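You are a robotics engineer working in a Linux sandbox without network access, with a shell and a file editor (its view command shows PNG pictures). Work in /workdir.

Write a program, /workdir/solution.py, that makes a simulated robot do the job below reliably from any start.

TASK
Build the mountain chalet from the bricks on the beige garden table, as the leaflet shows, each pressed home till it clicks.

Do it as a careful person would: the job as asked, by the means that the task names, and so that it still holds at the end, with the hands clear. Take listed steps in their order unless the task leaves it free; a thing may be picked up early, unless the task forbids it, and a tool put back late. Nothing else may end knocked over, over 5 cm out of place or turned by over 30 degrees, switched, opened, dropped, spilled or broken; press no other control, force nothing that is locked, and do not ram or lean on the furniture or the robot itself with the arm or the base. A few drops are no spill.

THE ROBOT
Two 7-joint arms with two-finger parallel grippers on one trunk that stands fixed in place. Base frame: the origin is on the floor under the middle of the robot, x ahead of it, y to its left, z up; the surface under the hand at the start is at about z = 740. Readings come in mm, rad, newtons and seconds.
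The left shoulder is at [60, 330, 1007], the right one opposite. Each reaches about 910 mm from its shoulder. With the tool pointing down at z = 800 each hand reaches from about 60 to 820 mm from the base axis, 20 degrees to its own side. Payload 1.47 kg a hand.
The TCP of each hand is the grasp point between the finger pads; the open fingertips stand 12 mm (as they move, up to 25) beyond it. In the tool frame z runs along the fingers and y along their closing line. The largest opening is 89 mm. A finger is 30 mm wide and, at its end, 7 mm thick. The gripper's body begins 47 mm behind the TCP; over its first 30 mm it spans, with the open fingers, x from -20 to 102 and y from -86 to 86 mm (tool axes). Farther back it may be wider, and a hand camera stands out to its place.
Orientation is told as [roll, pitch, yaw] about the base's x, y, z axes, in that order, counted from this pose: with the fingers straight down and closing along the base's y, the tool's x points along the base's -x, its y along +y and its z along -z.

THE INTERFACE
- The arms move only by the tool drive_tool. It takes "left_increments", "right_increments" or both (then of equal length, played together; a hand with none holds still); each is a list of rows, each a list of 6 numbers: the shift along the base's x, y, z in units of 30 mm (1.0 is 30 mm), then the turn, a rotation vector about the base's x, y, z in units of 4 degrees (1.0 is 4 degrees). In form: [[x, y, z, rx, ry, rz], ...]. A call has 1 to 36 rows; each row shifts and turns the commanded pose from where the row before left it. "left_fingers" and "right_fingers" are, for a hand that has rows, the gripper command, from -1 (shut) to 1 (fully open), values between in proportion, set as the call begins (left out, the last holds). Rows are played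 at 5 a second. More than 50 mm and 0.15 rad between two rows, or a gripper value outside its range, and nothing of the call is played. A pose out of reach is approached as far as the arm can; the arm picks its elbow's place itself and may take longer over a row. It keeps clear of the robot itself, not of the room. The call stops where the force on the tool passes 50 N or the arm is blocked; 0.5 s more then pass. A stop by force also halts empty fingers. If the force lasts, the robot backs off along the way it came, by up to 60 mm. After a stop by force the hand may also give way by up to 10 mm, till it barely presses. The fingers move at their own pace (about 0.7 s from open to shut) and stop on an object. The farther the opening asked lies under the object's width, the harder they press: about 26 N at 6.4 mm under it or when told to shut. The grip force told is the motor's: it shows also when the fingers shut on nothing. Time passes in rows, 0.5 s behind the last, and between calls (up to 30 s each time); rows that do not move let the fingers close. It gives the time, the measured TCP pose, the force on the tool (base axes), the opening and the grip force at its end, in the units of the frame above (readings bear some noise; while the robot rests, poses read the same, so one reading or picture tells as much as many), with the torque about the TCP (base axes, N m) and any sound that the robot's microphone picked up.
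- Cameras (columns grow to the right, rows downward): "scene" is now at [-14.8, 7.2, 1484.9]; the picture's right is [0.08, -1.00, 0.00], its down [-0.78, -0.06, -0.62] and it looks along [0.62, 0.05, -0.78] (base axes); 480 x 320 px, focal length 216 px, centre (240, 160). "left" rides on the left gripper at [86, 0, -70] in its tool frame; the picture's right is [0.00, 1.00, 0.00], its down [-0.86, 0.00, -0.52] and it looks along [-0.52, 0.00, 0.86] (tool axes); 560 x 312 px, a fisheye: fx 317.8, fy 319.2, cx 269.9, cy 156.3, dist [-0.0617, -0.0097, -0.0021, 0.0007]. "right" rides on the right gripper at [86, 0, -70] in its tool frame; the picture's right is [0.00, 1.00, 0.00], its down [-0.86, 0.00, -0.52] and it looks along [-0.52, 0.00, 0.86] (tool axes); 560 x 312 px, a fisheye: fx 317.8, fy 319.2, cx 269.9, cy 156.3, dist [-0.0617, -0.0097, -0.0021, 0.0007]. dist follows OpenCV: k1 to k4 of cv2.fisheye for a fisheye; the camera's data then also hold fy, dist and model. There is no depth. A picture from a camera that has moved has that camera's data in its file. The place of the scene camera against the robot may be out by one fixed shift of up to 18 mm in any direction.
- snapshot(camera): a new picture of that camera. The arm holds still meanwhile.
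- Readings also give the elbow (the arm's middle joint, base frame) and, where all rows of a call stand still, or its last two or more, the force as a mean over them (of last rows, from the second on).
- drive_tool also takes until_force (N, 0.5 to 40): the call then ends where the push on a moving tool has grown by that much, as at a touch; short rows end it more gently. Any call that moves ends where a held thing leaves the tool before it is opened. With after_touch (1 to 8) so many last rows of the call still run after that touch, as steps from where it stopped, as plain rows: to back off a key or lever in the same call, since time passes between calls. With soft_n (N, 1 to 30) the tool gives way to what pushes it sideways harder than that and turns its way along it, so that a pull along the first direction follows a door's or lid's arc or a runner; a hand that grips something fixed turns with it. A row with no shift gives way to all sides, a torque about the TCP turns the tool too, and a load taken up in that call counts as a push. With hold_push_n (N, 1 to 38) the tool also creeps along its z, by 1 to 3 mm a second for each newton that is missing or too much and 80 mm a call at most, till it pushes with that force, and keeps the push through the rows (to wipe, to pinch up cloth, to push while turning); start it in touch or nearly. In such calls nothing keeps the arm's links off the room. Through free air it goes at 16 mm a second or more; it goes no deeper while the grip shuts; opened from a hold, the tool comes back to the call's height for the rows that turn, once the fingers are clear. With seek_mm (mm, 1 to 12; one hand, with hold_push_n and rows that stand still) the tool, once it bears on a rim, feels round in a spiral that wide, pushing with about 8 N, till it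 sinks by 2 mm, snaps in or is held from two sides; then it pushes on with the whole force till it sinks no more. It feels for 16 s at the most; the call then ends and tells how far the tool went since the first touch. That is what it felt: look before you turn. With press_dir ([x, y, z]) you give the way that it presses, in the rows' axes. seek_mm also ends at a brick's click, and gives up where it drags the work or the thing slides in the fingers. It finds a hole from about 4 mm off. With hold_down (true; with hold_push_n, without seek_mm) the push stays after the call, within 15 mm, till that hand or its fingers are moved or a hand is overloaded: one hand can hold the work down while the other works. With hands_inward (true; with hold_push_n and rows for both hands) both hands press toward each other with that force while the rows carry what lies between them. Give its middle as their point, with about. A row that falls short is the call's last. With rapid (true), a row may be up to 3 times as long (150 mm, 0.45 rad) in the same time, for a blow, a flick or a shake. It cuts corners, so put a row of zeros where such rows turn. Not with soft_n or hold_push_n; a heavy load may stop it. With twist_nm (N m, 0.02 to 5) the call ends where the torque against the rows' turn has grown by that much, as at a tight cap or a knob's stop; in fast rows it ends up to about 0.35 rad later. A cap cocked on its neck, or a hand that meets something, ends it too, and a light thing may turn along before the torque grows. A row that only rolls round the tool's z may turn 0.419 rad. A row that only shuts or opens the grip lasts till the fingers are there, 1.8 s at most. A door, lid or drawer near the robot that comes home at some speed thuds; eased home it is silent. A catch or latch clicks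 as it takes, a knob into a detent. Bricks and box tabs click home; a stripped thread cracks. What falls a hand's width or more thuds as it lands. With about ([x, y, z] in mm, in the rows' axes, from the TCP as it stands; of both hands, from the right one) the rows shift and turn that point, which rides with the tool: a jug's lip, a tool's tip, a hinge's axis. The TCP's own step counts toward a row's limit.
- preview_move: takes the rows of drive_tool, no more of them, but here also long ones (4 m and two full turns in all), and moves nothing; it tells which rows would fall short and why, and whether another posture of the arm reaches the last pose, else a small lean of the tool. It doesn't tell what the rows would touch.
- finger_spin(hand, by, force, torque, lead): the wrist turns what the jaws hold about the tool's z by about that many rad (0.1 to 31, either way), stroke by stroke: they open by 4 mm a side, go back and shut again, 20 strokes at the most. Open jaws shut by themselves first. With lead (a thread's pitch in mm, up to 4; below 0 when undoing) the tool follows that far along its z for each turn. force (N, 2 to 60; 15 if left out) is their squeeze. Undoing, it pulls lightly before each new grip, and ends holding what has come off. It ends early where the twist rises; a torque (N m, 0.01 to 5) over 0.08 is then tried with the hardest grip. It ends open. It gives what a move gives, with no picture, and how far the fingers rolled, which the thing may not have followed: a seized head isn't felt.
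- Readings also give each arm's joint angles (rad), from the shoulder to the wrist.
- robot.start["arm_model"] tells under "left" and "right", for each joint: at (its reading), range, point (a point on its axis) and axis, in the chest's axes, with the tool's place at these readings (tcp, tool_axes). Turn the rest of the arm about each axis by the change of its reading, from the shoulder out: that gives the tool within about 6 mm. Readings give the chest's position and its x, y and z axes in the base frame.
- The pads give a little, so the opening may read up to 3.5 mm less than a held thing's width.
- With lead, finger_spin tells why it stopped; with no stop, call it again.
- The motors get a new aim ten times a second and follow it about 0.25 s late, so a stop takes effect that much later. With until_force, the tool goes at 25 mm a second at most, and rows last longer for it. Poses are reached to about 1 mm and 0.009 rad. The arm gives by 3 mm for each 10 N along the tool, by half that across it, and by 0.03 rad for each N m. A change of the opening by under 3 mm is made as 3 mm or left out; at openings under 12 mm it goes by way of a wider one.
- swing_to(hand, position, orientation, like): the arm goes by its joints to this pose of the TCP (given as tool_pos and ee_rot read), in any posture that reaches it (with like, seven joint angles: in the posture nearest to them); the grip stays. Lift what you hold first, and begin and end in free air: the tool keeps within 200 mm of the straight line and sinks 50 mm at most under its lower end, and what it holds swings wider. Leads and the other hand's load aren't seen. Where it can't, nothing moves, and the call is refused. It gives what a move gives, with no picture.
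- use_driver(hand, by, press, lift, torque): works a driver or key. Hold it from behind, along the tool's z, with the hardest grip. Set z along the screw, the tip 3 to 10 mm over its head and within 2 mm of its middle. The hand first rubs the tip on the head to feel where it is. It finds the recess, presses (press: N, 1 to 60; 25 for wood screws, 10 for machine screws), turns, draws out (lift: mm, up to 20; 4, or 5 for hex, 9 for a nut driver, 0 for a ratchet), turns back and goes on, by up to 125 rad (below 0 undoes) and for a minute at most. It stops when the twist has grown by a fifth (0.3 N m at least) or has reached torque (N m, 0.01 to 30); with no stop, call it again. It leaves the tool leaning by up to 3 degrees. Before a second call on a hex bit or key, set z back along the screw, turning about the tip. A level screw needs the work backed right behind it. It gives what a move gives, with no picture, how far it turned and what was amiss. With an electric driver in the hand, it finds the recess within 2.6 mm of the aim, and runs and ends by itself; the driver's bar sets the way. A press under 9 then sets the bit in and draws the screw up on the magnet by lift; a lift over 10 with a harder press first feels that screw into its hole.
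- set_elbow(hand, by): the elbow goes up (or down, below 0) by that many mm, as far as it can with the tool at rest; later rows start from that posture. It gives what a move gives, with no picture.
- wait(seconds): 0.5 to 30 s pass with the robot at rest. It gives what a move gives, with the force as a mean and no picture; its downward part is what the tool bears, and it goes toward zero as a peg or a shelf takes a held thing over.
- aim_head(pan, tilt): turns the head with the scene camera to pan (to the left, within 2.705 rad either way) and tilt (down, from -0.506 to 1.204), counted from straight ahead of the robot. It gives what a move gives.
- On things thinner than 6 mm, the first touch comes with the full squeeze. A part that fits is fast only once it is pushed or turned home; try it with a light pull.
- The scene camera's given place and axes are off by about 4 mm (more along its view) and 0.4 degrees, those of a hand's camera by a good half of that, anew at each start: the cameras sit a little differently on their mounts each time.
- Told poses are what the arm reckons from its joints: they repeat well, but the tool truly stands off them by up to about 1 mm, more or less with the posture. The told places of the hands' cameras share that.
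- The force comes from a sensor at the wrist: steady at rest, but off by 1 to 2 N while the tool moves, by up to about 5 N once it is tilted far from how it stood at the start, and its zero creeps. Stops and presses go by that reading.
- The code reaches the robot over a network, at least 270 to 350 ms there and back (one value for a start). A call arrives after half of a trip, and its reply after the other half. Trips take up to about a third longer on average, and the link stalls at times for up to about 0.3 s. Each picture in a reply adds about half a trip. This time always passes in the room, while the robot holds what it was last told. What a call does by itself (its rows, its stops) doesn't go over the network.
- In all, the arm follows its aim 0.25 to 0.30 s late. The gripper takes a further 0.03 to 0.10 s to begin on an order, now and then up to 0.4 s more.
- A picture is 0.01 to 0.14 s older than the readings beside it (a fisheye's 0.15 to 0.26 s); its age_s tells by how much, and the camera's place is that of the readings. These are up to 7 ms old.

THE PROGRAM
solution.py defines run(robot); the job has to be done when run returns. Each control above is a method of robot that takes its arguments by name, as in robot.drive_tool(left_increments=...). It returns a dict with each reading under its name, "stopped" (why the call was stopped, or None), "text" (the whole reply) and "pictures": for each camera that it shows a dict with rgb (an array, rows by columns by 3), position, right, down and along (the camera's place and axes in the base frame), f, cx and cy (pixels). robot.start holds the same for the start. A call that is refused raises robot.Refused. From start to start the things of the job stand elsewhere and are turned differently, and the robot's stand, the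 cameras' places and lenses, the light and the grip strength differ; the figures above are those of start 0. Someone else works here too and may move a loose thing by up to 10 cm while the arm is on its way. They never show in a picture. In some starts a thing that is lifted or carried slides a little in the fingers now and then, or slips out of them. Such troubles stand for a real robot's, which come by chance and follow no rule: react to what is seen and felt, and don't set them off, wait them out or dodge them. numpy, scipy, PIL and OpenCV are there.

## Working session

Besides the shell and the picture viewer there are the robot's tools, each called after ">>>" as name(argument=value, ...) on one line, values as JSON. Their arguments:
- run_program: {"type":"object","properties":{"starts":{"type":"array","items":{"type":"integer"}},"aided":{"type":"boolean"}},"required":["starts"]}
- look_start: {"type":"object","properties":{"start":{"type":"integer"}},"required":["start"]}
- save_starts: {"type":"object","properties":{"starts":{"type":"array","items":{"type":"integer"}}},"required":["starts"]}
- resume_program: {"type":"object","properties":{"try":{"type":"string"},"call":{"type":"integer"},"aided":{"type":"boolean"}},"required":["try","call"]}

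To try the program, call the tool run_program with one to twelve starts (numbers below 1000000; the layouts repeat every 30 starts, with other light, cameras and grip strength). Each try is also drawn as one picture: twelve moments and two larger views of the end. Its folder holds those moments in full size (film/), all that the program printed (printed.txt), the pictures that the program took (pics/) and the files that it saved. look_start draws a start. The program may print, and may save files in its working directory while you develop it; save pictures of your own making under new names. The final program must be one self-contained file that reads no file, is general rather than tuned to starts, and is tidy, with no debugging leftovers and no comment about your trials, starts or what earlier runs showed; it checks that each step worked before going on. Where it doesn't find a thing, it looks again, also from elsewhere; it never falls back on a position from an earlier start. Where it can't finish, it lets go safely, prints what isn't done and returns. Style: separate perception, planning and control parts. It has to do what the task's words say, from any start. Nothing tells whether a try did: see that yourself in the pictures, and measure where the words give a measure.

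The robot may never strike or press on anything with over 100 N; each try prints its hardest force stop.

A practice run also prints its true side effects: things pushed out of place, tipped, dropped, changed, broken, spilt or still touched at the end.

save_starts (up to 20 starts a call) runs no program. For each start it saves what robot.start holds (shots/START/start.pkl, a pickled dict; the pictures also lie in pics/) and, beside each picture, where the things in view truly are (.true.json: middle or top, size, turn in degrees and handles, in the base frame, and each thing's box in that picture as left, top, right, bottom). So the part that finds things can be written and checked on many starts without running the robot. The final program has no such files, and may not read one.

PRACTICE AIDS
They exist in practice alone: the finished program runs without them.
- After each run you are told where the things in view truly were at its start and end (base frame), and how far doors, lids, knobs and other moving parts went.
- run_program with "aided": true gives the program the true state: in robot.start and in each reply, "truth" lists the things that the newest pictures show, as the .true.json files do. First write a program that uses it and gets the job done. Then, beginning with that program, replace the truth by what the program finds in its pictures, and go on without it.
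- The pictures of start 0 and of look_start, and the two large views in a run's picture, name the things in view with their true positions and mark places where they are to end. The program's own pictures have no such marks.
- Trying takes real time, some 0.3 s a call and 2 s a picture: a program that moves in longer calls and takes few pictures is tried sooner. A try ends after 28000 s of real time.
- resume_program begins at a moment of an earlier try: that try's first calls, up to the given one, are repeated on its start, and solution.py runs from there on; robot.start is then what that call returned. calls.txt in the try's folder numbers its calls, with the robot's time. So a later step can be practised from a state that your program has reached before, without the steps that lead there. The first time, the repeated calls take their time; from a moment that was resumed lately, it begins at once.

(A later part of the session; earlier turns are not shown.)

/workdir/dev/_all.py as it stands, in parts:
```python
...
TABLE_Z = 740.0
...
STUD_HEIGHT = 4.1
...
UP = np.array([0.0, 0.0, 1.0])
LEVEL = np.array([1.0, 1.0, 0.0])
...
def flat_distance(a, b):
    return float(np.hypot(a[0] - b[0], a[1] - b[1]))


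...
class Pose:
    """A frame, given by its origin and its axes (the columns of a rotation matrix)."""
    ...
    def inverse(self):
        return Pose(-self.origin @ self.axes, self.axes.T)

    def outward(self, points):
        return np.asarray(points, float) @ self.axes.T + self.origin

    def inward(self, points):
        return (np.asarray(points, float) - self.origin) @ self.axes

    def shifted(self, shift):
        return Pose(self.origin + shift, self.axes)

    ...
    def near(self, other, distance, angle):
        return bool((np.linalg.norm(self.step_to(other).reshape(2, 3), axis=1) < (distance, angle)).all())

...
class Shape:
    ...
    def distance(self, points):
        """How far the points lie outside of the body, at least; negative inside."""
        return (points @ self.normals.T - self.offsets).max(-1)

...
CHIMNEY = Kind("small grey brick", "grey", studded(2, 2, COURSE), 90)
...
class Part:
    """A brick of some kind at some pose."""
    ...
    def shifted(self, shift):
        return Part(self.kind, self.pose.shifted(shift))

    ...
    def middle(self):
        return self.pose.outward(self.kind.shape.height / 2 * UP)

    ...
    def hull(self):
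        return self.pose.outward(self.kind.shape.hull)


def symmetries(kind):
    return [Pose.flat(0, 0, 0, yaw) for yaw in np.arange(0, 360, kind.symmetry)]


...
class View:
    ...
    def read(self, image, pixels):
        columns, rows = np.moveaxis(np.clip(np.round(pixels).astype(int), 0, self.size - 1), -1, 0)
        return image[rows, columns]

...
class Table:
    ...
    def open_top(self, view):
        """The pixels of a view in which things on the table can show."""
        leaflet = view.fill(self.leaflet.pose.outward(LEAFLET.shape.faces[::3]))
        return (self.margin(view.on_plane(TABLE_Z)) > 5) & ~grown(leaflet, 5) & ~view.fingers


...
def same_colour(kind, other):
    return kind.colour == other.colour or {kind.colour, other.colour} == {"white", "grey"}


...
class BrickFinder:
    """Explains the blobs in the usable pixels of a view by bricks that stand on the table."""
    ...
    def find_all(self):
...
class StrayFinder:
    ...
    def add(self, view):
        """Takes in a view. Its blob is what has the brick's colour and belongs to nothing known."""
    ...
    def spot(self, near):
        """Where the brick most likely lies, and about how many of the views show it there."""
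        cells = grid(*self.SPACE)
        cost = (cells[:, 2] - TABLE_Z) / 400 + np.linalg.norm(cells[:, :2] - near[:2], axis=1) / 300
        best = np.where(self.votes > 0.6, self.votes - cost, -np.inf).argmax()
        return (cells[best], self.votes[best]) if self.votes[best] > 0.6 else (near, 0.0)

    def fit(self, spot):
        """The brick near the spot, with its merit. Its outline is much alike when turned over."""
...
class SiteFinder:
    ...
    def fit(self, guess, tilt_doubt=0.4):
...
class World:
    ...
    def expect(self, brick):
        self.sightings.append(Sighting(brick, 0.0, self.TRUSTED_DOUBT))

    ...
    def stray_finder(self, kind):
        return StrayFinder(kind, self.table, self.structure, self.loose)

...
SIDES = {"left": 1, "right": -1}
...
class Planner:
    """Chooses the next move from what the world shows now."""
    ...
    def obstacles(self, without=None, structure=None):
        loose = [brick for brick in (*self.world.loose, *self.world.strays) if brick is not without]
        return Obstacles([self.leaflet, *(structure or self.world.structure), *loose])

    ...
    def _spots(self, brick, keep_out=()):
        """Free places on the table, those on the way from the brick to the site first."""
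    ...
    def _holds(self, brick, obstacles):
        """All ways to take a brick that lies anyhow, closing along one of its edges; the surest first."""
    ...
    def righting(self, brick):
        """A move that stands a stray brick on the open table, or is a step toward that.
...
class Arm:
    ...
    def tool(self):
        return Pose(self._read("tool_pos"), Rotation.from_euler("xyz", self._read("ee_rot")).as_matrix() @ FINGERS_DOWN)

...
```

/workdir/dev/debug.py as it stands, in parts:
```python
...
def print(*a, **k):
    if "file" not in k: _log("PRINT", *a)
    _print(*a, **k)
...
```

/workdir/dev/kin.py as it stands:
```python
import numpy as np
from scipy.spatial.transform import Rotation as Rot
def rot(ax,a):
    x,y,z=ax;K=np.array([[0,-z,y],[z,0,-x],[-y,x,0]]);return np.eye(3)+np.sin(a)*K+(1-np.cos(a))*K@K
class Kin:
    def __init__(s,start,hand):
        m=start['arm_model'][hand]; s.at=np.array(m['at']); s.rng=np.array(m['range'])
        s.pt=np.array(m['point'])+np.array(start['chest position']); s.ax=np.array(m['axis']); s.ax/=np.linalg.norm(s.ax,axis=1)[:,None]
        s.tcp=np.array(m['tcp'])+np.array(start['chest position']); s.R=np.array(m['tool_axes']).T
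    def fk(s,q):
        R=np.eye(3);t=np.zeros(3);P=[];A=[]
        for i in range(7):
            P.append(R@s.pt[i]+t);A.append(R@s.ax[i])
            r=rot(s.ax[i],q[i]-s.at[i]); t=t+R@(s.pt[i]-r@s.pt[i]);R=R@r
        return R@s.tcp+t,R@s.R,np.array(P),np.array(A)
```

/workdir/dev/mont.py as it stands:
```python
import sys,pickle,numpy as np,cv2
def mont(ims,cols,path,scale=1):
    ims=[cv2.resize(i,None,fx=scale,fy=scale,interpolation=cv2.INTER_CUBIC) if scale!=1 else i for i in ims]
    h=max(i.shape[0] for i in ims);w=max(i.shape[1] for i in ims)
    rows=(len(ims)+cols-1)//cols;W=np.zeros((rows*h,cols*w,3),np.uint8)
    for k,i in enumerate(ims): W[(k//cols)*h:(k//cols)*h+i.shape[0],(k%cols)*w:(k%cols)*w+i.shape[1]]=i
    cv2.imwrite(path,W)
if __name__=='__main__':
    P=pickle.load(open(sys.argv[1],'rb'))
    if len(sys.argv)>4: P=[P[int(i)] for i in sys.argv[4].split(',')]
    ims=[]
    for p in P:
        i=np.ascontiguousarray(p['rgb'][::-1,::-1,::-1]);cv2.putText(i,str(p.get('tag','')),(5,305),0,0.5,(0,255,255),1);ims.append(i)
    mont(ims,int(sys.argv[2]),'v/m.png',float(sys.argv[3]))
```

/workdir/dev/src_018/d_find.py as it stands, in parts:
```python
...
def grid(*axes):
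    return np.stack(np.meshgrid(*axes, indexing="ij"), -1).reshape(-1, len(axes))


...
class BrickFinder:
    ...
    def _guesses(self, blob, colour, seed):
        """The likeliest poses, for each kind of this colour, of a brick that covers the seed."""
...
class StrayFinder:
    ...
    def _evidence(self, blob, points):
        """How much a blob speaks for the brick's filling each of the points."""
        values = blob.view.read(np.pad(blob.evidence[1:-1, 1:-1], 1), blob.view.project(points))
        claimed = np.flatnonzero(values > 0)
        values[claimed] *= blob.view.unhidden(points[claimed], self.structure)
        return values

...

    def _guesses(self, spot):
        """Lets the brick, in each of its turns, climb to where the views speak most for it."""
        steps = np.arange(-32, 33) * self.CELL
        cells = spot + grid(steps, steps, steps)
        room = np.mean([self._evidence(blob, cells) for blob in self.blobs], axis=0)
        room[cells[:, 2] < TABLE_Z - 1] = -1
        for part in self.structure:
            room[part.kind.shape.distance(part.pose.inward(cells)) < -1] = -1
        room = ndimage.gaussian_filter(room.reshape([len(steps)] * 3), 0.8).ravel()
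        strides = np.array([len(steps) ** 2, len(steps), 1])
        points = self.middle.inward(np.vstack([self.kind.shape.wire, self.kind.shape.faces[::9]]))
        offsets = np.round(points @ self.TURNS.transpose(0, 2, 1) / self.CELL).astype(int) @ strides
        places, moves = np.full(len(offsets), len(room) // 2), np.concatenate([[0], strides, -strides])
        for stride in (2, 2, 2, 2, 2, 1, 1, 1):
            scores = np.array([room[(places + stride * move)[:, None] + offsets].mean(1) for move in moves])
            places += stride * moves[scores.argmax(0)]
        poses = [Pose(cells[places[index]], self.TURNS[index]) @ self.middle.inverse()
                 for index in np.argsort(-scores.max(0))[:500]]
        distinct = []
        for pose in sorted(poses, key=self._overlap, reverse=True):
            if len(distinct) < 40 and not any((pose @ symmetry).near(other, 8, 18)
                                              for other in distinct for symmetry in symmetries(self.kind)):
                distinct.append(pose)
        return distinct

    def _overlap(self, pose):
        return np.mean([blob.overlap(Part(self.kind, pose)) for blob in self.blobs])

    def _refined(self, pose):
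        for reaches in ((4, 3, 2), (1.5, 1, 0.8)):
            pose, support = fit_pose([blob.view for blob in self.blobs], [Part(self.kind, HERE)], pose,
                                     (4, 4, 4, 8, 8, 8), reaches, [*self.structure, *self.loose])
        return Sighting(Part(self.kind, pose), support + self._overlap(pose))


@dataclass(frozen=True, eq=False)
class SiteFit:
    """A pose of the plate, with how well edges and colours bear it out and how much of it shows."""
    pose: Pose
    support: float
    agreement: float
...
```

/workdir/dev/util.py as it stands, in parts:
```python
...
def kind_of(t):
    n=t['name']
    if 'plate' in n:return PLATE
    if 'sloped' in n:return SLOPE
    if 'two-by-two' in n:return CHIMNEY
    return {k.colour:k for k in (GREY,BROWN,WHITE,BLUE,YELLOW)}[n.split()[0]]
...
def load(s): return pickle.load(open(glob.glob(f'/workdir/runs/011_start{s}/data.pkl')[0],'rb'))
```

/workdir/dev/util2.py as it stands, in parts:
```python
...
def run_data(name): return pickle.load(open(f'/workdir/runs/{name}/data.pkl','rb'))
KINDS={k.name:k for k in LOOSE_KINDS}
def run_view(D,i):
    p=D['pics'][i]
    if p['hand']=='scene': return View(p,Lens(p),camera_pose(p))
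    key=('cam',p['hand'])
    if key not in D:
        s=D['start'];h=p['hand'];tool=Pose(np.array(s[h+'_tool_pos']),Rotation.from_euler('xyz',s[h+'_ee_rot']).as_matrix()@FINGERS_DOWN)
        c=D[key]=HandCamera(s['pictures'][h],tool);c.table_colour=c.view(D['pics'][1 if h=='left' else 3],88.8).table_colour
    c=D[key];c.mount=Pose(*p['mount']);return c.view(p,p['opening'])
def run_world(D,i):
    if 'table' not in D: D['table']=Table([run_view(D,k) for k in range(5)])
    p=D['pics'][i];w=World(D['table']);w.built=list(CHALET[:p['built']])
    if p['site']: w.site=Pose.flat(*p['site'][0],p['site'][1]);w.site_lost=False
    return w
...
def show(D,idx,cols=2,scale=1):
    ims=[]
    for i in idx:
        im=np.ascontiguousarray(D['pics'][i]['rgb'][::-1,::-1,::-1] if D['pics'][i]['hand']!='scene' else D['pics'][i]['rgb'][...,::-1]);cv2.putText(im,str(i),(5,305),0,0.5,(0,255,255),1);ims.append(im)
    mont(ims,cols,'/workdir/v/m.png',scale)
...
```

```bash
cd /workdir && for s in 118 119; do echo "--- $s"; grep -E "^(DROP|EXAMINE|RIGHT|PRINT)|spot|strayfit" runs/018_start$s/log.txt | cut -c1-190 | tail -24; done
```

```text
--- 118
EXAMINE None siteNone | true [583.0, 114.0, 762.0] tilt0
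  spot [385. -21. 748.] votes0.75
  spot [371. -21. 748.] votes0.64
  spot [371. -21. 748.] votes1.28
  spot [371. -21. 748.] votes0.78
  spot [371.  28. 748.] votes1.15
  spot [371.  28. 748.] votes1.78
  strayfit grey brick mid[368.1  25.  758.8] tilt120 yaw-160 xz0.83 yz0.26 low-5.3 m0.60 views5 4.5s
EXAMINE None siteNone | true [583.0, 114.0, 762.0] tilt0
  spot [378.  84. 748.] votes0.79
  spot [371.  84. 748.] votes0.64
  spot [371.  84. 748.] votes1.27
  spot [371.  84. 748.] votes0.77
  spot [371.  98. 748.] votes1.35
  spot [371.  98. 748.] votes2.00
  strayfit grey brick mid[367.1  95.8 754.6] tilt112 yaw177 xz0.93 yz-0.02 low-4.2 m0.63 views5 4.0s
EXAMINE None siteNone | true [583.0, 114.0, 762.0] tilt0
  spot [711.5  90.8 909.8] votes0.00
  spot [525.5 280.8 909.5] votes0.00
  spot [746.3 280.7 910.8] votes0.00
  spot [532.5 485.  909.5] votes0.00
  spot [732.2 478.9 910. ] votes0.00
PRINT Not done: 14 bricks are not set in, since a grey brick is nowhere to be seen or reached.
PRINT built 2 pics 101 real 1649s cpu 98s {'calls': 137, 'n_calibrate': 2, 'n_pick': 3, 'n_fill': 2, 'pressTrue': 2, 'drops': 1, 'n_back_off': 1, 'n_recover': 1, 'n_search': 1}
--- 119
  spot [ 840. -490.  748.] votes0.00
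  spot [ 840. -532.  748.] votes0.98
  spot [ 840. -532.  748.] votes0.00
EXAMINE None siteNone | true [656.0, 2.0, 758.0] tilt0
  spot [ 525.1 -280.4  909.7] votes0.00
  spot [ 747.  -281.   909.7] votes0.00
  spot [630. -56. 783.] votes0.63
  spot [609. -42. 748.] votes0.63
  spot [609. -42. 748.] votes1.13
  spot [616. -42. 769.] votes1.27
  spot [616. -42. 769.] votes1.39
  spot [616. -42. 769.] votes1.92
  strayfit grey brick mid[626.8 -54.9 760.7] tilt0 yaw64 xz0.00 yz-0.00 low10.9 m1.69 views5 3.3s
EXAMINE grey brick mid[626.8 -54.9 760.7] tilt0 yaw64 xz0.00 yz-0.00 low10.9 site[31.  5. 21.] | true [627.0, -55.0, 762.0] tilt0
  spot [630. -49. 776.] votes0.61
  spot [609. -42. 748.] votes1.17
  spot [609. -42. 755.] votes1.24
  spot [616. -42. 762.] votes1.40
  spot [616. -42. 762.] votes1.93
  strayfit grey brick mid[626.8 -54.9 760.5] tilt0 yaw-116 xz0.00 yz0.00 low10.8 m1.68 views5 3.3s
EXAMINE grey brick mid[626.8 -54.9 760.5] tilt0 yaw-116 xz0.00 yz0.00 low10.8 site[31.  5. 20.] | true [627.0, -55.0, 762.0] tilt0
RIGHT 3.2s None
PRINT Not done: 14 bricks are not set in, since a fallen grey brick cannot be taken up.
PRINT built 2 pics 93 real 1655s cpu 79s {'calls': 141, 'n_calibrate': 2, 'n_draw_site_nearer': 1, 'n_pick': 3, 'n_fill': 2, 'pressTrue': 2, 'drops': 1, 'n_back_off': 1, 'n_recover': 2, 'n_s
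```

```bash
cd /workdir/dev && cat util2.py t31.py t33.py | head -150; cat build.py
```

```text
from util import *
def run_data(name): return pickle.load(open(f'/workdir/runs/{name}/data.pkl','rb'))
KINDS={k.name:k for k in LOOSE_KINDS}
def run_view(D,i):
    p=D['pics'][i]
    if p['hand']=='scene': return View(p,Lens(p),camera_pose(p))
    key=('cam',p['hand'])
    if key not in D:
        s=D['start'];h=p['hand'];tool=Pose(np.array(s[h+'_tool_pos']),Rotation.from_euler('xyz',s[h+'_ee_rot']).as_matrix()@FINGERS_DOWN)
        c=D[key]=HandCamera(s['pictures'][h],tool);c.table_colour=c.view(D['pics'][1 if h=='left' else 3],88.8).table_colour
    c=D[key];c.mount=Pose(*p['mount']);return c.view(p,p['opening'])
def run_world(D,i):
    if 'table' not in D: D['table']=Table([run_view(D,k) for k in range(5)])
    p=D['pics'][i];w=World(D['table']);w.built=list(CHALET[:p['built']])
    if p['site']: w.site=Pose.flat(*p['site'][0],p['site'][1]);w.site_lost=False
    return w
def held_of(p): return p['held'] and Part(KINDS[p['held'][0]],Pose(*p['held'][1:]))
def show(D,idx,cols=2,scale=1):
    ims=[]
    for i in idx:
        im=np.ascontiguousarray(D['pics'][i]['rgb'][::-1,::-1,::-1] if D['pics'][i]['hand']!='scene' else D['pics'][i]['rgb'][...,::-1]);cv2.putText(im,str(i),(5,305),0,0.5,(0,255,255),1);ims.append(im)
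    mont(ims,cols,'/workdir/v/m.png',scale)
if __name__=='__main__': show(run_data(sys.argv[1]),[int(a) for a in sys.argv[2].split(',')],int(sys.argv[3]) if len(sys.argv)>3 else 2,float(sys.argv[4]) if len(sys.argv)>4 else 1)
from util2 import *
D=run_data('016_start109')
w=run_world(D,90)
vs=[run_view(D,i) for i in (90,91,92)]
F=StrayFinder(SLOPE,w.table,w.structure,[])
near=np.array([600,73,740.])
for v in vs:
    t=time.time();F.add(v); spot,n=F.spot(near); print(spot,n,time.time()-t)
t=time.time();G=F._guesses(spot);print(time.time()-t)
for g in G[:20]:
    r,m=F._refined(g); print(g.middle,round(g.pose.tilt),round(F._overlap(g),2),'->',r.middle,round(r.pose.tilt),round(r.pose.yaw),round(m,2))
t=time.time();b,m=F.fit(spot);print(b.middle,b.pose.tilt,b.pose.yaw,m,b.hull[:,2].min(),time.time()-t)
ims=[cv2.resize(draw(v,[Part(SLOPE,HERE)],b.pose,z=5),(500,380)) for v in vs[:3]]
mont(ims,3,'/workdir/v/m.png',1)
from util2 import *
from kin import Kin
D=run_data('016_start109'); w=run_world(D,90); P=Planner(w); rng=np.random.default_rng(0)
def rest(kind,ax,x,y,yaw,z=0):
    b=Part(kind,Pose(np.zeros(3),turn(z=yaw)@turn(*ax))); return b.shifted(np.array([x,y,0])-LEVEL*b.middle+(TABLE_Z+z-b.hull[:,2].min())*UP)
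def ts(side,p): return f"{side[0]} {p.origin.round()} tw{twist_of(side,p):.0f} ln{np.degrees(np.arcsin(p.axes[2,0])):.0f} st{stretch_of(side,p):.0f}"
for name,kind,ax in (('side',BLUE,(0,90,0)),('end',BLUE,(90,0,0)),('down',BLUE,(0,180,0)),('face',SLOPE,(0,139.5,0)),('back',SLOPE,(0,-90,0)),('send',SLOPE,(90,0,0)),('cdown',CHIMNEY,(0,180,0))):
    for k in range(4):
        x,y,yaw=rng.uniform(450,740),rng.uniform(60,450),rng.uniform(0,360)
        b=rest(kind,ax,x,y,yaw); w.strays=[b]; t=time.time(); m=P.righting(b)
        if not m: print(name,round(x),round(y),'NONE',time.time()-t); continue
        l=m.grip.held.within(m.release)
        print(name,ts(m.grip.side,m.grip.tool),f'w{m.grip.width:.0f} c{m.grip.cost:.1f} ->',ts(m.grip.side,m.release),f'tilt{l.pose.tilt:.0f} low{l.hull[:,2].min()-740:.0f} {time.time()-t:.1f}s')
import sys,glob
src=''.join(open(f).read() for f in sorted(glob.glob('/workdir/src/[a-z]_*.py')))
if 'dev' in sys.argv: src+='\n\n'+open('/workdir/dev/debug.py').read()
open('/workdir/solution.py','w').write(src)
compile(src,'solution.py','exec')
print(len(src.splitlines()),'lines')
```

```bash
cd /workdir/dev && cat > t36.py <<'E'
from util2 import *
D=run_data('018_start119'); E=D['examined']
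for e in E: print(e['kind'],e['spot'].round(),e['first'],e['last'],e['found'] is not None)
e=E[-1]; w=run_world(D,e['last']-1)
for n,o,a in e['loose']: w.expect(Part(KINDS[n],Pose(o,a)))
b=Part(KINDS[e['kind']],Pose(*e['found'])); w.strays=[b]; P=Planner(w)
print(w.site.origin,w.site.yaw,[ (q.kind.name[:5],q.middle[:2].round().tolist()) for q in w.loose if flat_distance(q.middle,b.middle)<150])
ob=P.obstacles(without=b)
H=list(P._holds(b,ob)); print(len(H))
for g in H[:3]: print(g.side,g.tool.origin,g.width,g.cost,len(P._spots(b)))
print(P.righting(b))
show(D,range(e['first'],e['last']),3,0.8)
E
python t36.py
```

```text
grey brick [626. -58. 750.] 23 26 False
grey brick [ 812. -518.  748.] 29 33 False
grey brick [ 875. -532.  762.] 38 43 False
grey brick [ 819. -518.  748.] 47 52 False
grey brick [427. 329. 748.] 53 58 False
grey brick [427. 385. 762.] 60 65 False
grey brick [427. 567. 748.] 67 72 False
grey brick [441. 378. 748.] 75 80 False
grey brick [630. -56. 783.] 83 88 True
grey brick [627. -55. 761.] 88 93 True
[635.65 -24.54 740.  ] -114.97800147972544 [('grey ', [633.0, -66.0]), ('red s', [734.0, -141.0]), ('red s', [560.0, -15.0]), ('brown', [586.0, -103.0]), ('small', [516.0, -99.0])]
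0
None
```

View /workdir/v/m.png

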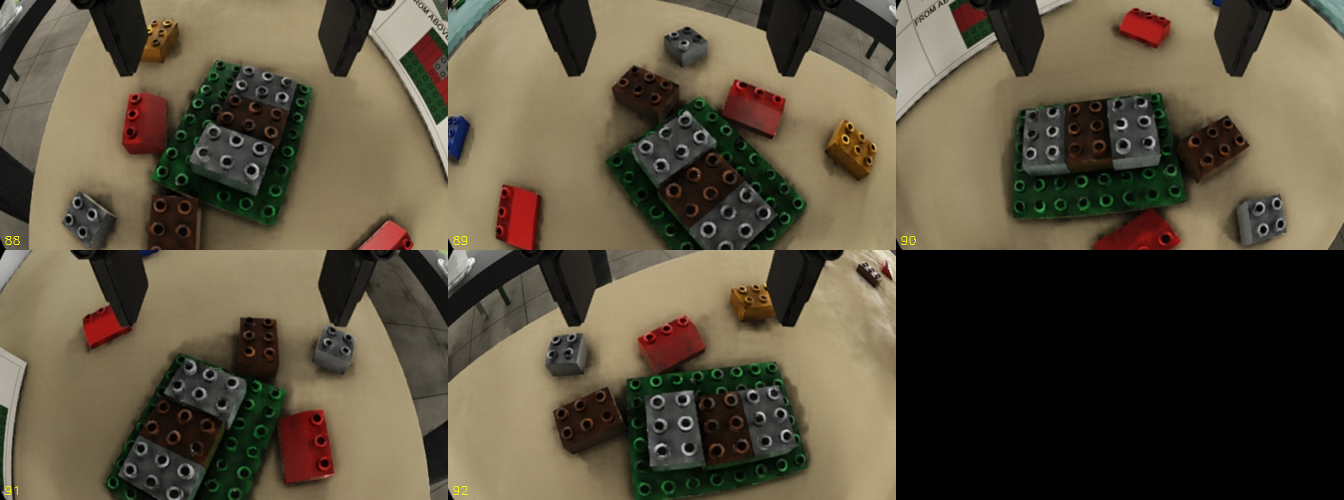

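```bash
cd /workdir/dev && for s in 118 119; do n=$(grep -n "^DROP" ../runs/018_start$s/log.txt | head -1 | cut -d: -f1); sed -n "$n,$((n+30))p" ../runs/018_start$s/log.txt | grep -E "DROP|spot|stray|EXAM|PIC|observe" | cut -c1-200; done; cat > t37.py <<'E'
from util2 import *
ims=[]
for run in ('018_start118','018_start119'):
    D=run_data(run); e=D['examined'][0]; w=run_world(D,e['last']-1)
    for n,o,a in e['loose']: w.expect(Part(KINDS[n],Pose(o,a)))
    F=w.stray_finder(KINDS[e['kind']]); spot=e['spot']
    for i in range(e['first'],e['first']+3):
        v=run_view(D,i); F.add(v); spot,n=F.spot(spot); print(spot,n)
        im=D['pics'][i]['rgb'][...,::-1].copy(); im[F.blobs[-1].mask]=(255,0,255); im[~F.blobs[-1].usable]//=2; ims.append(np.ascontiguousarray(im[::-1,::-1]))
mont(ims,3,'/workdir/v/m.png',0.8)
E
python t37.py
```

```text
DROP B s2 grey brick
  PIC 22 left TRUE grey brick [583.0, 114.0, 762.0] y-5.0 tilt0;
  spot [588. 105. 748.] votes0.99
  PIC 23 left
  spot [588. 112. 762.] votes1.94
  PIC 24 left
  spot [588. 112. 769.] votes2.91
  strayfit grey brick mid[582.5 114.6 766.2] tilt87 yaw-142 xz1.00 yz0.08 low8.0 m1.10 views3 1.8s
EXAMINE None siteNone | true [583.0, 114.0, 762.0] tilt0
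  observe 0.4s n13 lostFalse new: ['red[541, 406] m1.50 d435', 'red[567, 272] m1.65 d359']
  PIC 25 left
  observe 0.3s n14 lostFalse new: ['red[540, 406] m1.57 d371', 'red[567, 271] m1.64 d274', 'grey[585, 114] m1.27 d904', 'white[497, 342] m1.51 d324']
  spot [622.7 130.6 890.4] votes0.00
DROP B s2 grey brick
  PIC 23 left TRUE grey brick [627.0, -55.0, 762.0] y154.0 tilt0;
  spot [623. -56. 748.] votes0.99
  PIC 24 left
  spot [623. -56. 748.] votes1.97
  PIC 25 left
  spot [630. -56. 762.] votes2.93
  strayfit grey brick mid[626.9 -53.1 762. ] tilt89 yaw-44 xz-1.00 yz0.06 low4.7 m1.14 views3 3.1s
EXAMINE None siteNone | true [627.0, -55.0, 762.0] tilt0
  observe 0.3s n14 lostFalse new: ['red[734, -143] m1.73 d327', 'yellow[557, 89] m1.66 d240', 'grey[633, -53] m1.24 d1386']
  PIC 26 right
  observe 0.3s n14 lostFalse new: ['red[734, -141] m1.72 d285', 'blue[732, -294] m1.68 d408', 'brown[585, -103] m1.79 d295', 'grey[629, -56] m1.32 d685']
[588. 105. 748.] 0.99328583
[588. 112. 762.] 1.9438944
[588. 112. 769.] 2.913093
[623. -56. 748.] 0.98634577
[623. -56. 748.] 1.9721864
[630. -56. 762.] 2.9280415
```

View /workdir/v/m.png

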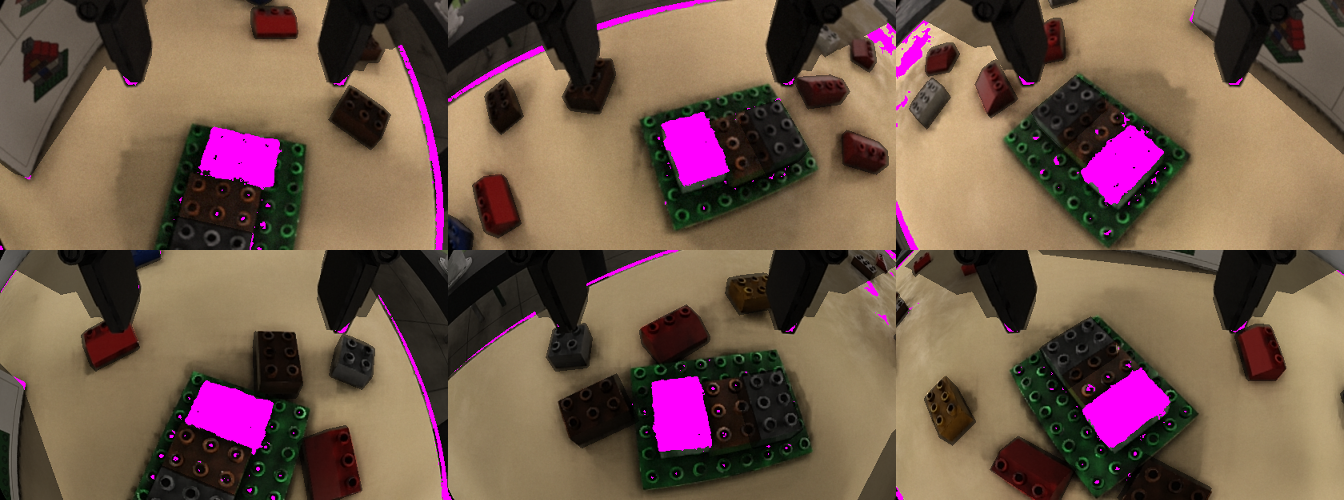

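```bash
cd /workdir/dev && cat util.py | head -30; cat > mkstray.py <<'E'
from util2 import *
import glob,os
C=[]
for r in sorted(glob.glob('../runs/01[89]_*')+glob.glob('../runs/02*')):
    run=os.path.basename(r)
    try: D=run_data(run)
    except Exception: continue
    seen=[]
    for k,e in enumerate(D.get('examined',[])):
        if 'last' not in e: continue
        kind=KINDS[e['kind']]
        T=[t for i in range(e['first'],e['last']) for t in (D['pics'][i]['truth'] or []) if kind.colour in t['name'] and 'brick' in t['name'] and ('small' in t['name'] or 'two-by-two' in t['name'])==(kind is CHIMNEY)]
        if not T: continue
        ref=Part(kind,Pose(*e['found'])).middle if e['found'] else e['spot']
        loose=[Part(KINDS[n],Pose(o,a)) for n,o,a in e['loose']]
        t=min(T,key=lambda t:flat_distance(t['centre'],ref))
        if flat_distance(t['centre'],ref)>60 or any(np.linalg.norm(np.subtract(t['centre'],s))<4 for s in seen): continue
        seen.append(t['centre']); C.append((run,k,t['centre'],t['tilt']))
pickle.dump(C,open('strays.pkl','wb')); print(len(C))
E
python mkstray.py; cat > t38.py <<'E'
from util2 import *
C=pickle.load(open('strays.pkl','rb')); cur=None; bad=0; T=0; M=[]
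part=int(sys.argv[1])
for run,k,c,tilt in C[part::2]:
    if run!=cur: D=run_data(run); cur=run
    e=D['examined'][k]; w=run_world(D,e['last']-1)
    for n,o,a in e['loose']:
        b=Part(KINDS[n],Pose(o,a))
        if not (same_colour(b.kind,KINDS[e['kind']]) and flat_distance(b.middle,c)<22): w.expect(b)
    F=w.stray_finder(KINDS[e['kind']]); spot=e['spot']
    for i in range(e['first'],e['last']): F.add(run_view(D,i)); spot,n=F.spot(spot)
    if n<=1.3: print(run,k,'unseen',n); continue
    t=time.time(); s=F.fit(spot); T+=time.time()-t; b=s.part
    ok=np.linalg.norm(b.middle-c)<6.5 and abs(b.pose.tilt-tilt)<8; M.append(s.merit)
    if not ok or s.merit<1.3: print(run,k,e['kind'],'ok' if ok else 'BAD',b.middle.round(),round(b.pose.tilt),'true',c,tilt,f'm{s.merit:.2f}')
print(len(M),'mean merit',np.mean(M).round(3),'time',round(T))
E
(python t38.py 0 > /tmp/a0.txt &  python t38.py 1 > /tmp/a1.txt; wait); cat /tmp/a0.txt /tmp/a1.txt
```

```text
import sys,pickle,glob,types,json,time
sys.path.insert(0,'/workdir/dev')
from mont import mont
src=''.join(open(f).read() for f in sorted(glob.glob('/workdir/src/[a-z]_*.py')))
open('/workdir/dev/_all.py','w').write(src)
from _all import *
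np.set_printoptions(precision=2,suppress=True,linewidth=170)
_L={}
def mount_of(start,h):
    tool=Pose(np.array(start[h+'_tool_pos']),Rotation.from_euler('xyz',start[h+'_ee_rot']).as_matrix()@FINGERS_DOWN)
    return tool.inverse()@camera_pose(start['pictures'][h])
def mkview(p,start,corr=None,opening=None,tc=None):
    key=(p['f'],p['cx'])
    if key not in _L:_L[key]=Lens(p)
    cam=camera_pose(p)
    if 'dist' not in p: return View(p,_L[key],cam)
    m=mount_of(start,p['hand']);tool=cam@m.inverse()
    if corr is not None: cam=tool@m.nudged(corr)
    return View(p,_L[key],cam,tool,p.get('opening',opening) if opening is None else opening,tc)
def kind_of(t):
    n=t['name']
    if 'plate' in n:return PLATE
    if 'sloped' in n:return SLOPE
    if 'two-by-two' in n:return CHIMNEY
    return {k.colour:k for k in (GREY,BROWN,WHITE,BLUE,YELLOW)}[n.split()[0]]
def part_of(t):
    k=kind_of(t);return Part(k,Pose.flat(*t['centre'][:2],TABLE_Z,t['yaw']+(90 if k.shape is BRICK else 0)))
def draw(view,parts,pose=HERE,blockers=(),z=3,crop=True,img=None,col=(0,255,255)):
    im=cv2.resize((255*np.clip(view.rgb/200,0,1)**0.7).astype(np.uint8)[...,::-1].copy(),None,fx=z,fy=z,interpolation=cv2.INTER_CUBIC) if img is None else img
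    tr=Track(view,parts,pose,blockers)
80
018_start115 9 red sloped brick BAD [556. 206. 760.] 92 true [557.0, 204.0, 752.0] 0 m0.98
018_start117 11 brown brick BAD [499. -19. 753.] 107 true [500.0, -19.0, 752.0] 0 m1.15
018_start118 0 grey brick BAD [583. 115. 766.] 87 true [583.0, 114.0, 762.0] 0 m1.10
018_start121 0 grey brick BAD [449. -59. 753.] 91 true [450.0, -62.0, 752.0] 180 m1.00
40 mean merit 1.622 time 172
018_start116 0 brown brick BAD [695. 125. 763.] 60 true [695.0, 124.0, 762.0] 0 m1.21
018_start117 14 unseen 0.0
018_start119 0 grey brick BAD [627. -53. 762.] 89 true [627.0, -55.0, 762.0] 0 m1.14
018_start124 2 white brick BAD [469.  52. 758.] 121 true [469.0, 51.0, 752.0] 0 m1.18
39 mean merit 1.64 time 174
```

```bash
cd /workdir && python - <<'E'
import re
p='src/d_find.py'; s=open(p).read()
a=s.index('    def _guesses(self, spot):\n        """Lets the brick, in each'); b=s.index('    def _overlap(self, pose):')
new='''    def _guesses(self, spot):
        """The likeliest poses of all, and the likeliest in which it rests on each of its faces."""
        middles, scores = self._climb(spot)

        def poses(chosen, count):
            return [Pose(middles[index], self.TURNS[index]) @ self.middle.inverse()
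                    for index in np.flatnonzero(chosen)[np.argsort(-scores[chosen])[:count]]]

        guesses = self._distinct(poses(scores > -1, 400), 24)
        for normal in self.kind.shape.normals:
            guesses += self._distinct(map(self._dropped, poses(self.TURNS[:, 2] @ normal < -0.98, 24)), 3)
        return guesses

    def _climb(self, spot):
        """Lets the brick, in each of its turns, climb to where the views speak most for it."""
        steps = np.arange(-32, 33) * self.CELL
        cells = spot + grid(steps, steps, steps)
        room = np.mean([self._evidence(blob, cells) for blob in self.blobs], axis=0)
        room[cells[:, 2] < TABLE_Z - 1] = -1
        for part in self.structure:
            room[part.kind.shape.distance(part.pose.inward(cells)) < -1] = -1
        room = ndimage.gaussian_filter(room.reshape([len(steps)] * 3), 0.8).ravel()
        strides = np.array([len(steps) ** 2, len(steps), 1])
        points = self.middle.inward(np.vstack([self.kind.shape.wire, self.kind.shape.faces[::9]]))
        offsets = np.round(points @ self.TURNS.transpose(0, 2, 1) / self.CELL).astype(int) @ strides
        places, moves = np.full(len(offsets), len(room) // 2), np.concatenate([[0], strides, -strides])
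        for stride in (2, 2, 2, 2, 2, 1, 1, 1):
            scores = np.array([room[(places + stride * move)[:, None] + offsets].mean(1) for move in moves])
            places += stride * moves[scores.argmax(0)]
        return cells[places], scores.max(0)

    def _dropped(self, pose):
        """The pose moved up or down so that the brick rests on the studs or the table below it."""
        brick = Part(self.kind, pose)
        studs = np.vstack([part.pose.outward(part.kind.shape.studs) for part in self.structure]) + STUD_HEIGHT * UP
        below = (np.linalg.norm(LEVEL * (studs - brick.middle), axis=1) < 13) & (studs[:, 2] < brick.middle[2])
        return pose.shifted((studs[below, 2].max(initial=TABLE_Z) - brick.hull[:, 2].min()) * UP)

    def _distinct(self, poses, count):
        chosen = []
        for pose in sorted(poses, key=self._overlap, reverse=True):
            if len(chosen) < count and not any((pose @ symmetry).near(other, 8, 18)
                                               for other in chosen for symmetry in symmetries(self.kind)):
                chosen.append(pose)
        return chosen

'''
open(p,'w').write(s[:a]+new+s[b:])
E
cd dev; python -c "import util"; (python t38.py 0 > /tmp/a0.txt &  sleep 2; python t38.py 1 > /tmp/a1.txt; wait); cat /tmp/a0.txt /tmp/a1.txt
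```

```text
40 mean merit 1.684 time 173
018_start117 14 unseen 0.0
39 mean merit 1.686 time 173
```

```bash
cd /workdir/dev; cat > t39.py <<'E'
from util2 import *
from kin import Kin
D=run_data('018_start119'); s=D['start']
for h in SIDES:
    K=Kin(s,h); print(h,np.degrees(K.rng).round().tolist())
K=Kin(s,'left'); t,R,P,A=K.fk(np.zeros(7)); print(P.round(),A.round(2),t,R.round(2))
E
python t39.py; grep -h "out of reach" ../runs/01[368]_*/log.txt | grep -oE "row [0-9]+: [a-z ,0-9]+" | sed -E 's/row [0-9]+: //' | sort | uniq -c; grep -c "did not get there" ../runs/01[68]_*/log.txt | grep -v ":0"
```

```text
left [[-175.0, 175.0], [-116.0, 118.0], [-175.0, 175.0], [-3.0, 181.0], [-175.0, 175.0], [-95.0, 178.0], [-175.0, 175.0]]
right [[-175.0, 175.0], [-116.0, 118.0], [-175.0, 175.0], [-3.0, 181.0], [-175.0, 175.0], [-95.0, 178.0], [-175.0, 175.0]]
[[  60.  330. 1007.]
 [  60.  330. 1007.]
 [  60.  330. 1300.]
 [ 113.  330. 1300.]
 [  35.  330. 1642.]
 [  35.  330. 1642.]
 [ -41.  330. 1739.]] [[ 0.  0. -1.]
 [-0.  1.  0.]
 [-0. -0. -1.]
 [-0.  1. -0.]
 [-0. -0. -1.]
 [-0.  1. -0.]
 [-0. -0. -1.]] [ -40.57  330.   1889.17] [[-1.  0.  0.]
 [-0. -1.  0.]
 [ 0.  0.  1.]]
     14 joint 5, 6 at its end 
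     76 joint 6 at its end 
     35 joint 6, 7 at its end 
      6 the arm is stretched
../runs/018_start113/log.txt:38
../runs/018_start114/log.txt:6
../runs/018_start116/log.txt:22
../runs/018_start117/log.txt:5
../runs/018_start120/log.txt:8
```

```bash
cd /workdir && for s in 114 117 116; do echo "--- $s"; n=$(grep -n "did not get there" runs/018_start$s/log.txt | tail -1 | cut -d: -f1); sed -n "$((n-2)),$((n+400))p" runs/018_start$s/log.txt | grep -E "^    t|PRINT" | head -9 | sed -E 's/F\[[^]]*\]//; s/left hand out of reach, approached as far as the arm can//; s/right hand out of reach, approached as far as the arm can//' | cut -c1-170; done; grep -h swing runs/018_start11[3467]/log.txt | tail -5
```

```text
--- 114
    t235 n22 d[-221.  -649.8  171.4] -> r [ 415.1 -137.4  908.7] h-95 tw57 ln13 st328  op88.7 q[-31, 87, 112, -175]  [': row 10 (row 10: joint 6, 7 at its end (1 is at th
PRINT the right arm did not get there: out of reach
    t237 n13 d[ 0.   0.  91.3] -> r [ 413.5 -135.8  937.4] h-96 tw56 ln13 st340  op88.7 q[-31, 83, 114, -175]  [': row 5 (row 5: joint 6, 7 at its end (1 is at the should
    t241 swing r [ 299.6 -480.4  999.6] h-85 tw127 ln0 st316 q[ -14.  -40.  -14.  145.  -10.   75. -118.] real 627 None
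    t246 n20 d[ 229.9 -298.5 -198.6] -> l [529.7 181.2 801.6] h-182 tw16 ln30 st309  op61.5 q[58, 18, -34, 10]  
    t248 n8 d[ 15.9   0.1 -28.5] -> l [545.3 180.7 772.2] h-182 tw15 ln30 st328  op61.5 q[47, 24, -24, 12] 6.0 
    t250 n3 d[0. 0. 0.] -> l [545.8 180.8 772.8] h-182 tw15 ln30 st328  op47.6 q[47, 24, -24, 12]  
    t256 n23 d[-40.9 -90.   17.5] -> l [505.2  91.4 790. ] h-242 tw-34 ln32 st552  op47.6 q[47, 43, -16, -27]  
    t258 n6 d[ -0.3  -0.6 -20.7] -> l [504.5  90.6 774.1] h-242 tw-34 ln32 st551  op47.6 q[46, 45, -15, -27] 3.5 ["stopped in row 6 (left hand): the force on the tool cha
--- 117
    t1265 n38 d[-25.1  36.9  -0.3] -> r [ 473.8 -388.1  890.1] h-242 tw-54 ln0 st364  op88.9 q[43, 76, -100, 175]  
PRINT the right arm did not get there: out of reach
    t1271 n27 d[-173.8  -91.9  109.9] -> r [ 300.6 -479.5 1000.4] h-85 tw127 ln0 st317  op88.9 q[71, 22, -120, 28]  
    t1278 swing r [ 299.5 -480.3  999.8] h-85 tw127 ln0 st317 q[ -14.  -40.  -14.  145.   -9.   75. -118.] real 3420 None
    t1283 n18 d[ 110.6 -369.7   30. ] -> l [ 410.7  110.4 1030. ] h0 tw-148 ln14 st382  op88.9 q[23, -22, 11, -144]  
    t1287 n10 d[-20.7 259.6   0. ] -> l [ 389.3  370.2 1029.6] h35 tw-152 ln14 st321  op88.9 q[3, -39, -4, -142]  
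    t1291 n11 d[-89.3 109.8 -29.6] -> l [ 300.6  479.7 1000. ] h85 tw-127 ln0 st318  op88.9 q[-16, -40, -12, -118]  
    t1291 swing l [ 300.6  479.7 1000. ] h85 tw-127 ln0 st318 q[ -16.  -40.  -12.  145.   -8.   75. -118.] real 3447 None
    t1295 n18 d[110.5 370.3  30.2] -> r [ 411.1 -109.4 1029.7] h-0 tw148 ln14 st381  op88.9 q[23, -22, 12, -144]  
--- 116
    t408 n21 d[-308.   310.1   75.4] -> l [457.7 319.8 961.5] h-233 tw-52 ln2 st376  op10.0 q[-54, 67, 105, -175]  [': row 10 (row 10: joint 6, 7 at its end (1 is at the 
PRINT the left arm did not get there: out of reach
    t409 n7 d[ 0.   0.  38.5] -> l [455.7 318.3 972.3] h-233 tw-51 ln2 st379  op10.0 q[-54, 66, 106, -175]  [': row 3 (row 3: joint 6, 7 at its end (1 is at the shoulder)
    t414 swing l [299.6 480.1 999.9] h85 tw-127 ln0 st317 q[ -15.  -40.  -14.  145.   -9.   75. -118.] real 1073 None
PRINT built 0 pics 34 real 1073s cpu 31s {'calls': 123, 'n_calibrate': 2, 'n_pick': 6, 'drops': 1, 'n_back_off': 19, 'n_recover': 6, 'n_set_down': 14, 'n_put_away': 11, '
    t1851 swing r [ 299.7 -479.8  999.4] h-85 tw127 ln0 st316 q[ -14.  -40.  -14.  145.   -9.   75. -118.] real 5174 None
    t1863 swing l [ 299.9  479.7 1000. ] h85 tw-127 ln0 st317 q[ -23.  -39.   -7.  145.   -5.   74. -122.] real 5212 None
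    t1906 swing r [ 301.5 -478.6 1002.2] h-85 tw127 ln0 st319 q[   6.  -45.  -29.  144.  -20.   79. -105.] real 5348 None
    t1919 swing l [ 300.6  480.1 1000.2] h85 tw-127 ln0 st317 q[ -25.  -39.   -6.  145.   -4.   74. -123.] real 5389 None
    t1928 swing r [ 300.  -480.2 1000.2] h-85 tw127 ln0 st317 q[   6.  -46.  -29.  144.  -21.   78. -106.] real 5416 None
```

```bash
cd /workdir && for s in 123 124; do echo "--- $s"; n=$(grep -n "^DROP" runs/018_start$s/log.txt | tail -1 | cut -d: -f1); sed -n "$n,\$p" runs/018_start$s/log.txt | grep -E "^(DROP|EXAMINE|RIGHT|PRINT|MOVE|==)|TRUE|held|observe" | cut -c1-200 | head -26; done
```

```text
--- 123
DROP D s4 white brick
PRINT white brick: the brick has slipped out of the fingers
== back_off
== recover
  PIC 59 left TRUE white brick [401.0, 77.0, 752.0] y160.0 tilt0;
EXAMINE white brick mid[401.4  76.7 750.1] tilt0 yaw-110 xz0.01 yz-0.00 low0.4 site[-179. -252.   10.] | true [401.0, 77.0, 752.0] tilt0
MOVE white brick [401.4  76.7 740. ] y-109.8 grip r [400.9  75.3 770.7] h-110 tw20 ln0 st454 op62 slop0.0 -> seat 4 r [ 532.3 -190.7  796.3] h55 tw-141 ln0 st418 0.0s
  observe 0.3s n12 lostFalse new: ['yellow[666, -175] m1.43 d442']
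MOVE white brick [401.4  76.7 740. ] y-109.8 grip r [400.9  75.3 770.7] h-110 tw20 ln0 st454 op62 slop0.0 -> seat 4 r [ 532.3 -190.7  796.3] h55 tw-141 ln0 st418 0.0s
  observe 0.3s n12 lostFalse new: []
MOVE white brick [401.4  76.7 740. ] y-109.8 grip r [400.9  75.3 770.7] h-110 tw20 ln0 st454 op62 slop0.0 -> seat 4 r [ 532.3 -190.7  796.3] h55 tw-141 ln0 st418 0.0s
  observe 0.2s n12 lostFalse new: ['yellow[667, -175] m1.42 d442']
MOVE white brick [401.4  76.7 740. ] y-109.8 grip r [400.9  75.3 770.7] h-110 tw20 ln0 st454 op62 slop0.0 -> seat 4 r [ 532.3 -190.7  796.3] h55 tw-141 ln0 st418 0.0s
  observe 0.3s n12 lostFalse new: []
MOVE white brick [401.4  76.7 740. ] y-109.8 grip r [400.9  75.3 770.7] h-110 tw20 ln0 st454 op62 slop0.0 -> seat 4 r [ 532.3 -190.7  796.3] h55 tw-141 ln0 st418 0.0s
  observe 0.3s n12 lostFalse new: ['yellow[666, -175] m1.45 d441']
MOVE white brick [401.4  76.7 740. ] y-109.8 grip r [400.9  75.3 770.7] h-110 tw20 ln0 st454 op62 slop0.0 -> seat 4 r [ 532.3 -190.7  796.3] h55 tw-141 ln0 st418 0.0s
  observe 0.3s n12 lostFalse new: ['yellow[666, -175] m1.43 d441']
MOVE white brick [401.4  76.7 740. ] y-109.8 grip r [400.9  75.3 770.7] h-110 tw20 ln0 st454 op62 slop0.0 -> seat 4 r [ 532.3 -190.7  796.3] h55 tw-141 ln0 st418 0.0s
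  observe 0.3s n12 lostFalse new: []
MOVE white brick [401.4  76.7 740. ] y-109.8 grip r [400.9  75.3 770.7] h-110 tw20 ln0 st454 op62 slop0.0 -> seat 4 r [ 532.3 -190.7  796.3] h55 tw-141 ln0 st418 0.0s
  observe 0.3s n12 lostFalse new: ['yellow[666, -175] m1.45 d442']
MOVE white brick [401.4  76.7 740. ] y-109.8 grip r [400.9  75.3 770.7] h-110 tw20 ln0 st454 op62 slop0.0 -> seat 4 r [ 532.3 -190.7  796.3] h55 tw-141 ln0 st418 0.0s
  observe 0.3s n12 lostFalse new: []
MOVE white brick [401.4  76.7 740. ] y-109.8 grip r [400.9  75.3 770.7] h-110 tw20 ln0 st454 op62 slop0.0 -> seat 4 r [ 532.3 -190.7  796.3] h55 tw-141 ln0 st418 0.0s
  observe 0.3s n12 lostFalse new: []
--- 124
DROP D s14 red sloped brick
PRINT red sloped brick: the brick has slipped out of the fingers
== back_off
== recover
  PIC 112 left TRUE red sloped brick [781.0, 185.0, 750.0] y-75.0 tilt160;
EXAMINE red sloped brick mid[781.2 184.2 752.1] tilt160 yaw-75 xz-0.35 yz0.00 low0.4 site[-313.  -79.   12.] | true [781.0, 185.0, 750.0] tilt160
  observe 0.2s n1 lostFalse new: []
RIGHT 0.2s None
PRINT Not done: 2 bricks are not set in, since a fallen red sloped brick cannot be taken up.
PRINT built 14 pics 115 real 3852s cpu 76s {'calls': 428, 'n_calibrate': 2, 'n_pick': 28, 'n_fill': 14, 'pressTrue': 14, 'drops': 6, 'n_back_off': 7, 'n_recover': 11, 'n_set_down': 7, 'pressFalse': 1}
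```

```bash
cd /workdir/dev && cat > t40.py <<'E'
from util2 import *
D=run_data(sys.argv[1]); idx=[int(a) for a in sys.argv[2].split(',')]
ims=[]
for i in idx:
    w=run_world(D,i); v=run_view(D,i); us=w.table.open_top(v)
    im=D['pics'][i]['rgb'][...,::-1].copy(); im[~us]//=2; ims.append(np.ascontiguousarray(im[::-1,::-1]))
    print([(q.part.kind.name,q.part.middle.round(),round(q.merit,2),round(q.doubt)) for q in BrickFinder(v,us).find_all()])
print(w.table.outline.round().astype(int).tolist())
mont(ims,3,'/workdir/v/m.png',0.8)
E
python t40.py 018_start123 61,62,63;  n=$(grep -n "^DROP" ../runs/018_start117/log.txt | tail -1 | cut -d: -f1); sed -n "$n,\$p" ../runs/018_start117/log.txt | grep -E "^(DROP|EXAMINE|RIGHT|PRINT|MOVE|==)|TRUE" | cut -c1-170 | head -16
```

```text
[('red sloped brick', array([494., -74., 750.]), np.float64(1.68), 2718), ('small grey brick', array([635.,  99., 750.]), np.float64(1.68), 2849), ('white brick', array([401.,  77., 750.]), np.float64(1.71), 466)]
[('red sloped brick', array([ 796., -320.,  750.]), np.float64(1.34), 989), ('red sloped brick', array([493., -73., 750.]), np.float64(1.17), 156241), ('yellow brick', array([ 666., -175.,  750.]), np.float64(1.43), 442), ('white brick', array([402.,  77., 750.]), np.float64(1.7), 619), ('small grey brick', array([636., 100., 750.]), np.float64(1.59), 737)]
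[('red sloped brick', array([ 795., -318.,  750.]), np.float64(1.38), 1036), ('red sloped brick', array([496., -74., 750.]), np.float64(1.79), 712063), ('yellow brick', array([ 666., -174.,  750.]), np.float64(1.36), 493), ('white brick', array([402.,  76., 750.]), np.float64(1.7), 618), ('small grey brick', array([636., 100., 750.]), np.float64(1.63), 1022)]
[[1090, -420], [1060, 570], [1055, 590], [1040, 605], [940, 610], [545, 620], [395, 620], [380, 605], [375, 560], [370, 145], [365, -315], [375, -665], [390, -680], [430, -685], [825, -685], [1000, -680], [1060, -675], [1075, -660], [1080, -615]]
DROP A s10 yellow brick
PRINT yellow brick: the brick has slipped out of the fingers
== back_off
== recover
PRINT the right arm did not get there: out of reach
EXAMINE yellow brick mid[ 476.6 -402.5  753.9] tilt179 yaw-137 xz-0.01 yz0.01 low-0.1 site[146. 214.  14.] | true None
RIGHT 0.1s grip r [ 482.8 -396.9  771.8] h-137 tw52 ln25 st429 w48 cost3.1 -> r [ 468.1 -411.2  768.1] h-137 tw54 ln56 st282 tilt99 low0
== pick
== set_down
== recover
  PIC 107 right TRUE yellow brick [480.0, -400.0, 756.0] y-48.0 tilt90;
PRINT the right arm did not get there: out of reach
PRINT the right arm did not get there: out of reach
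EXAMINE None siteNone | true [480.0, -400.0, 756.0] tilt90
MOVE yellow brick [ 478.5 -401.7  740. ] y42.2 grip r [ 478.5 -401.7  770.7] h-138 tw52 ln0 st349 op62 slop0.0 -> seat 10 r [ 507.5 -151.6  834.7] h-152 tw7 ln0 st413 0.0
MOVE none for yellow brick 0.0s ['red sloped brick[664. 297.]', 'red sloped brick[436. 108.]', 'red sloped brick[ 585. -359.]', 'small grey brick[ 722. -258.]']
```

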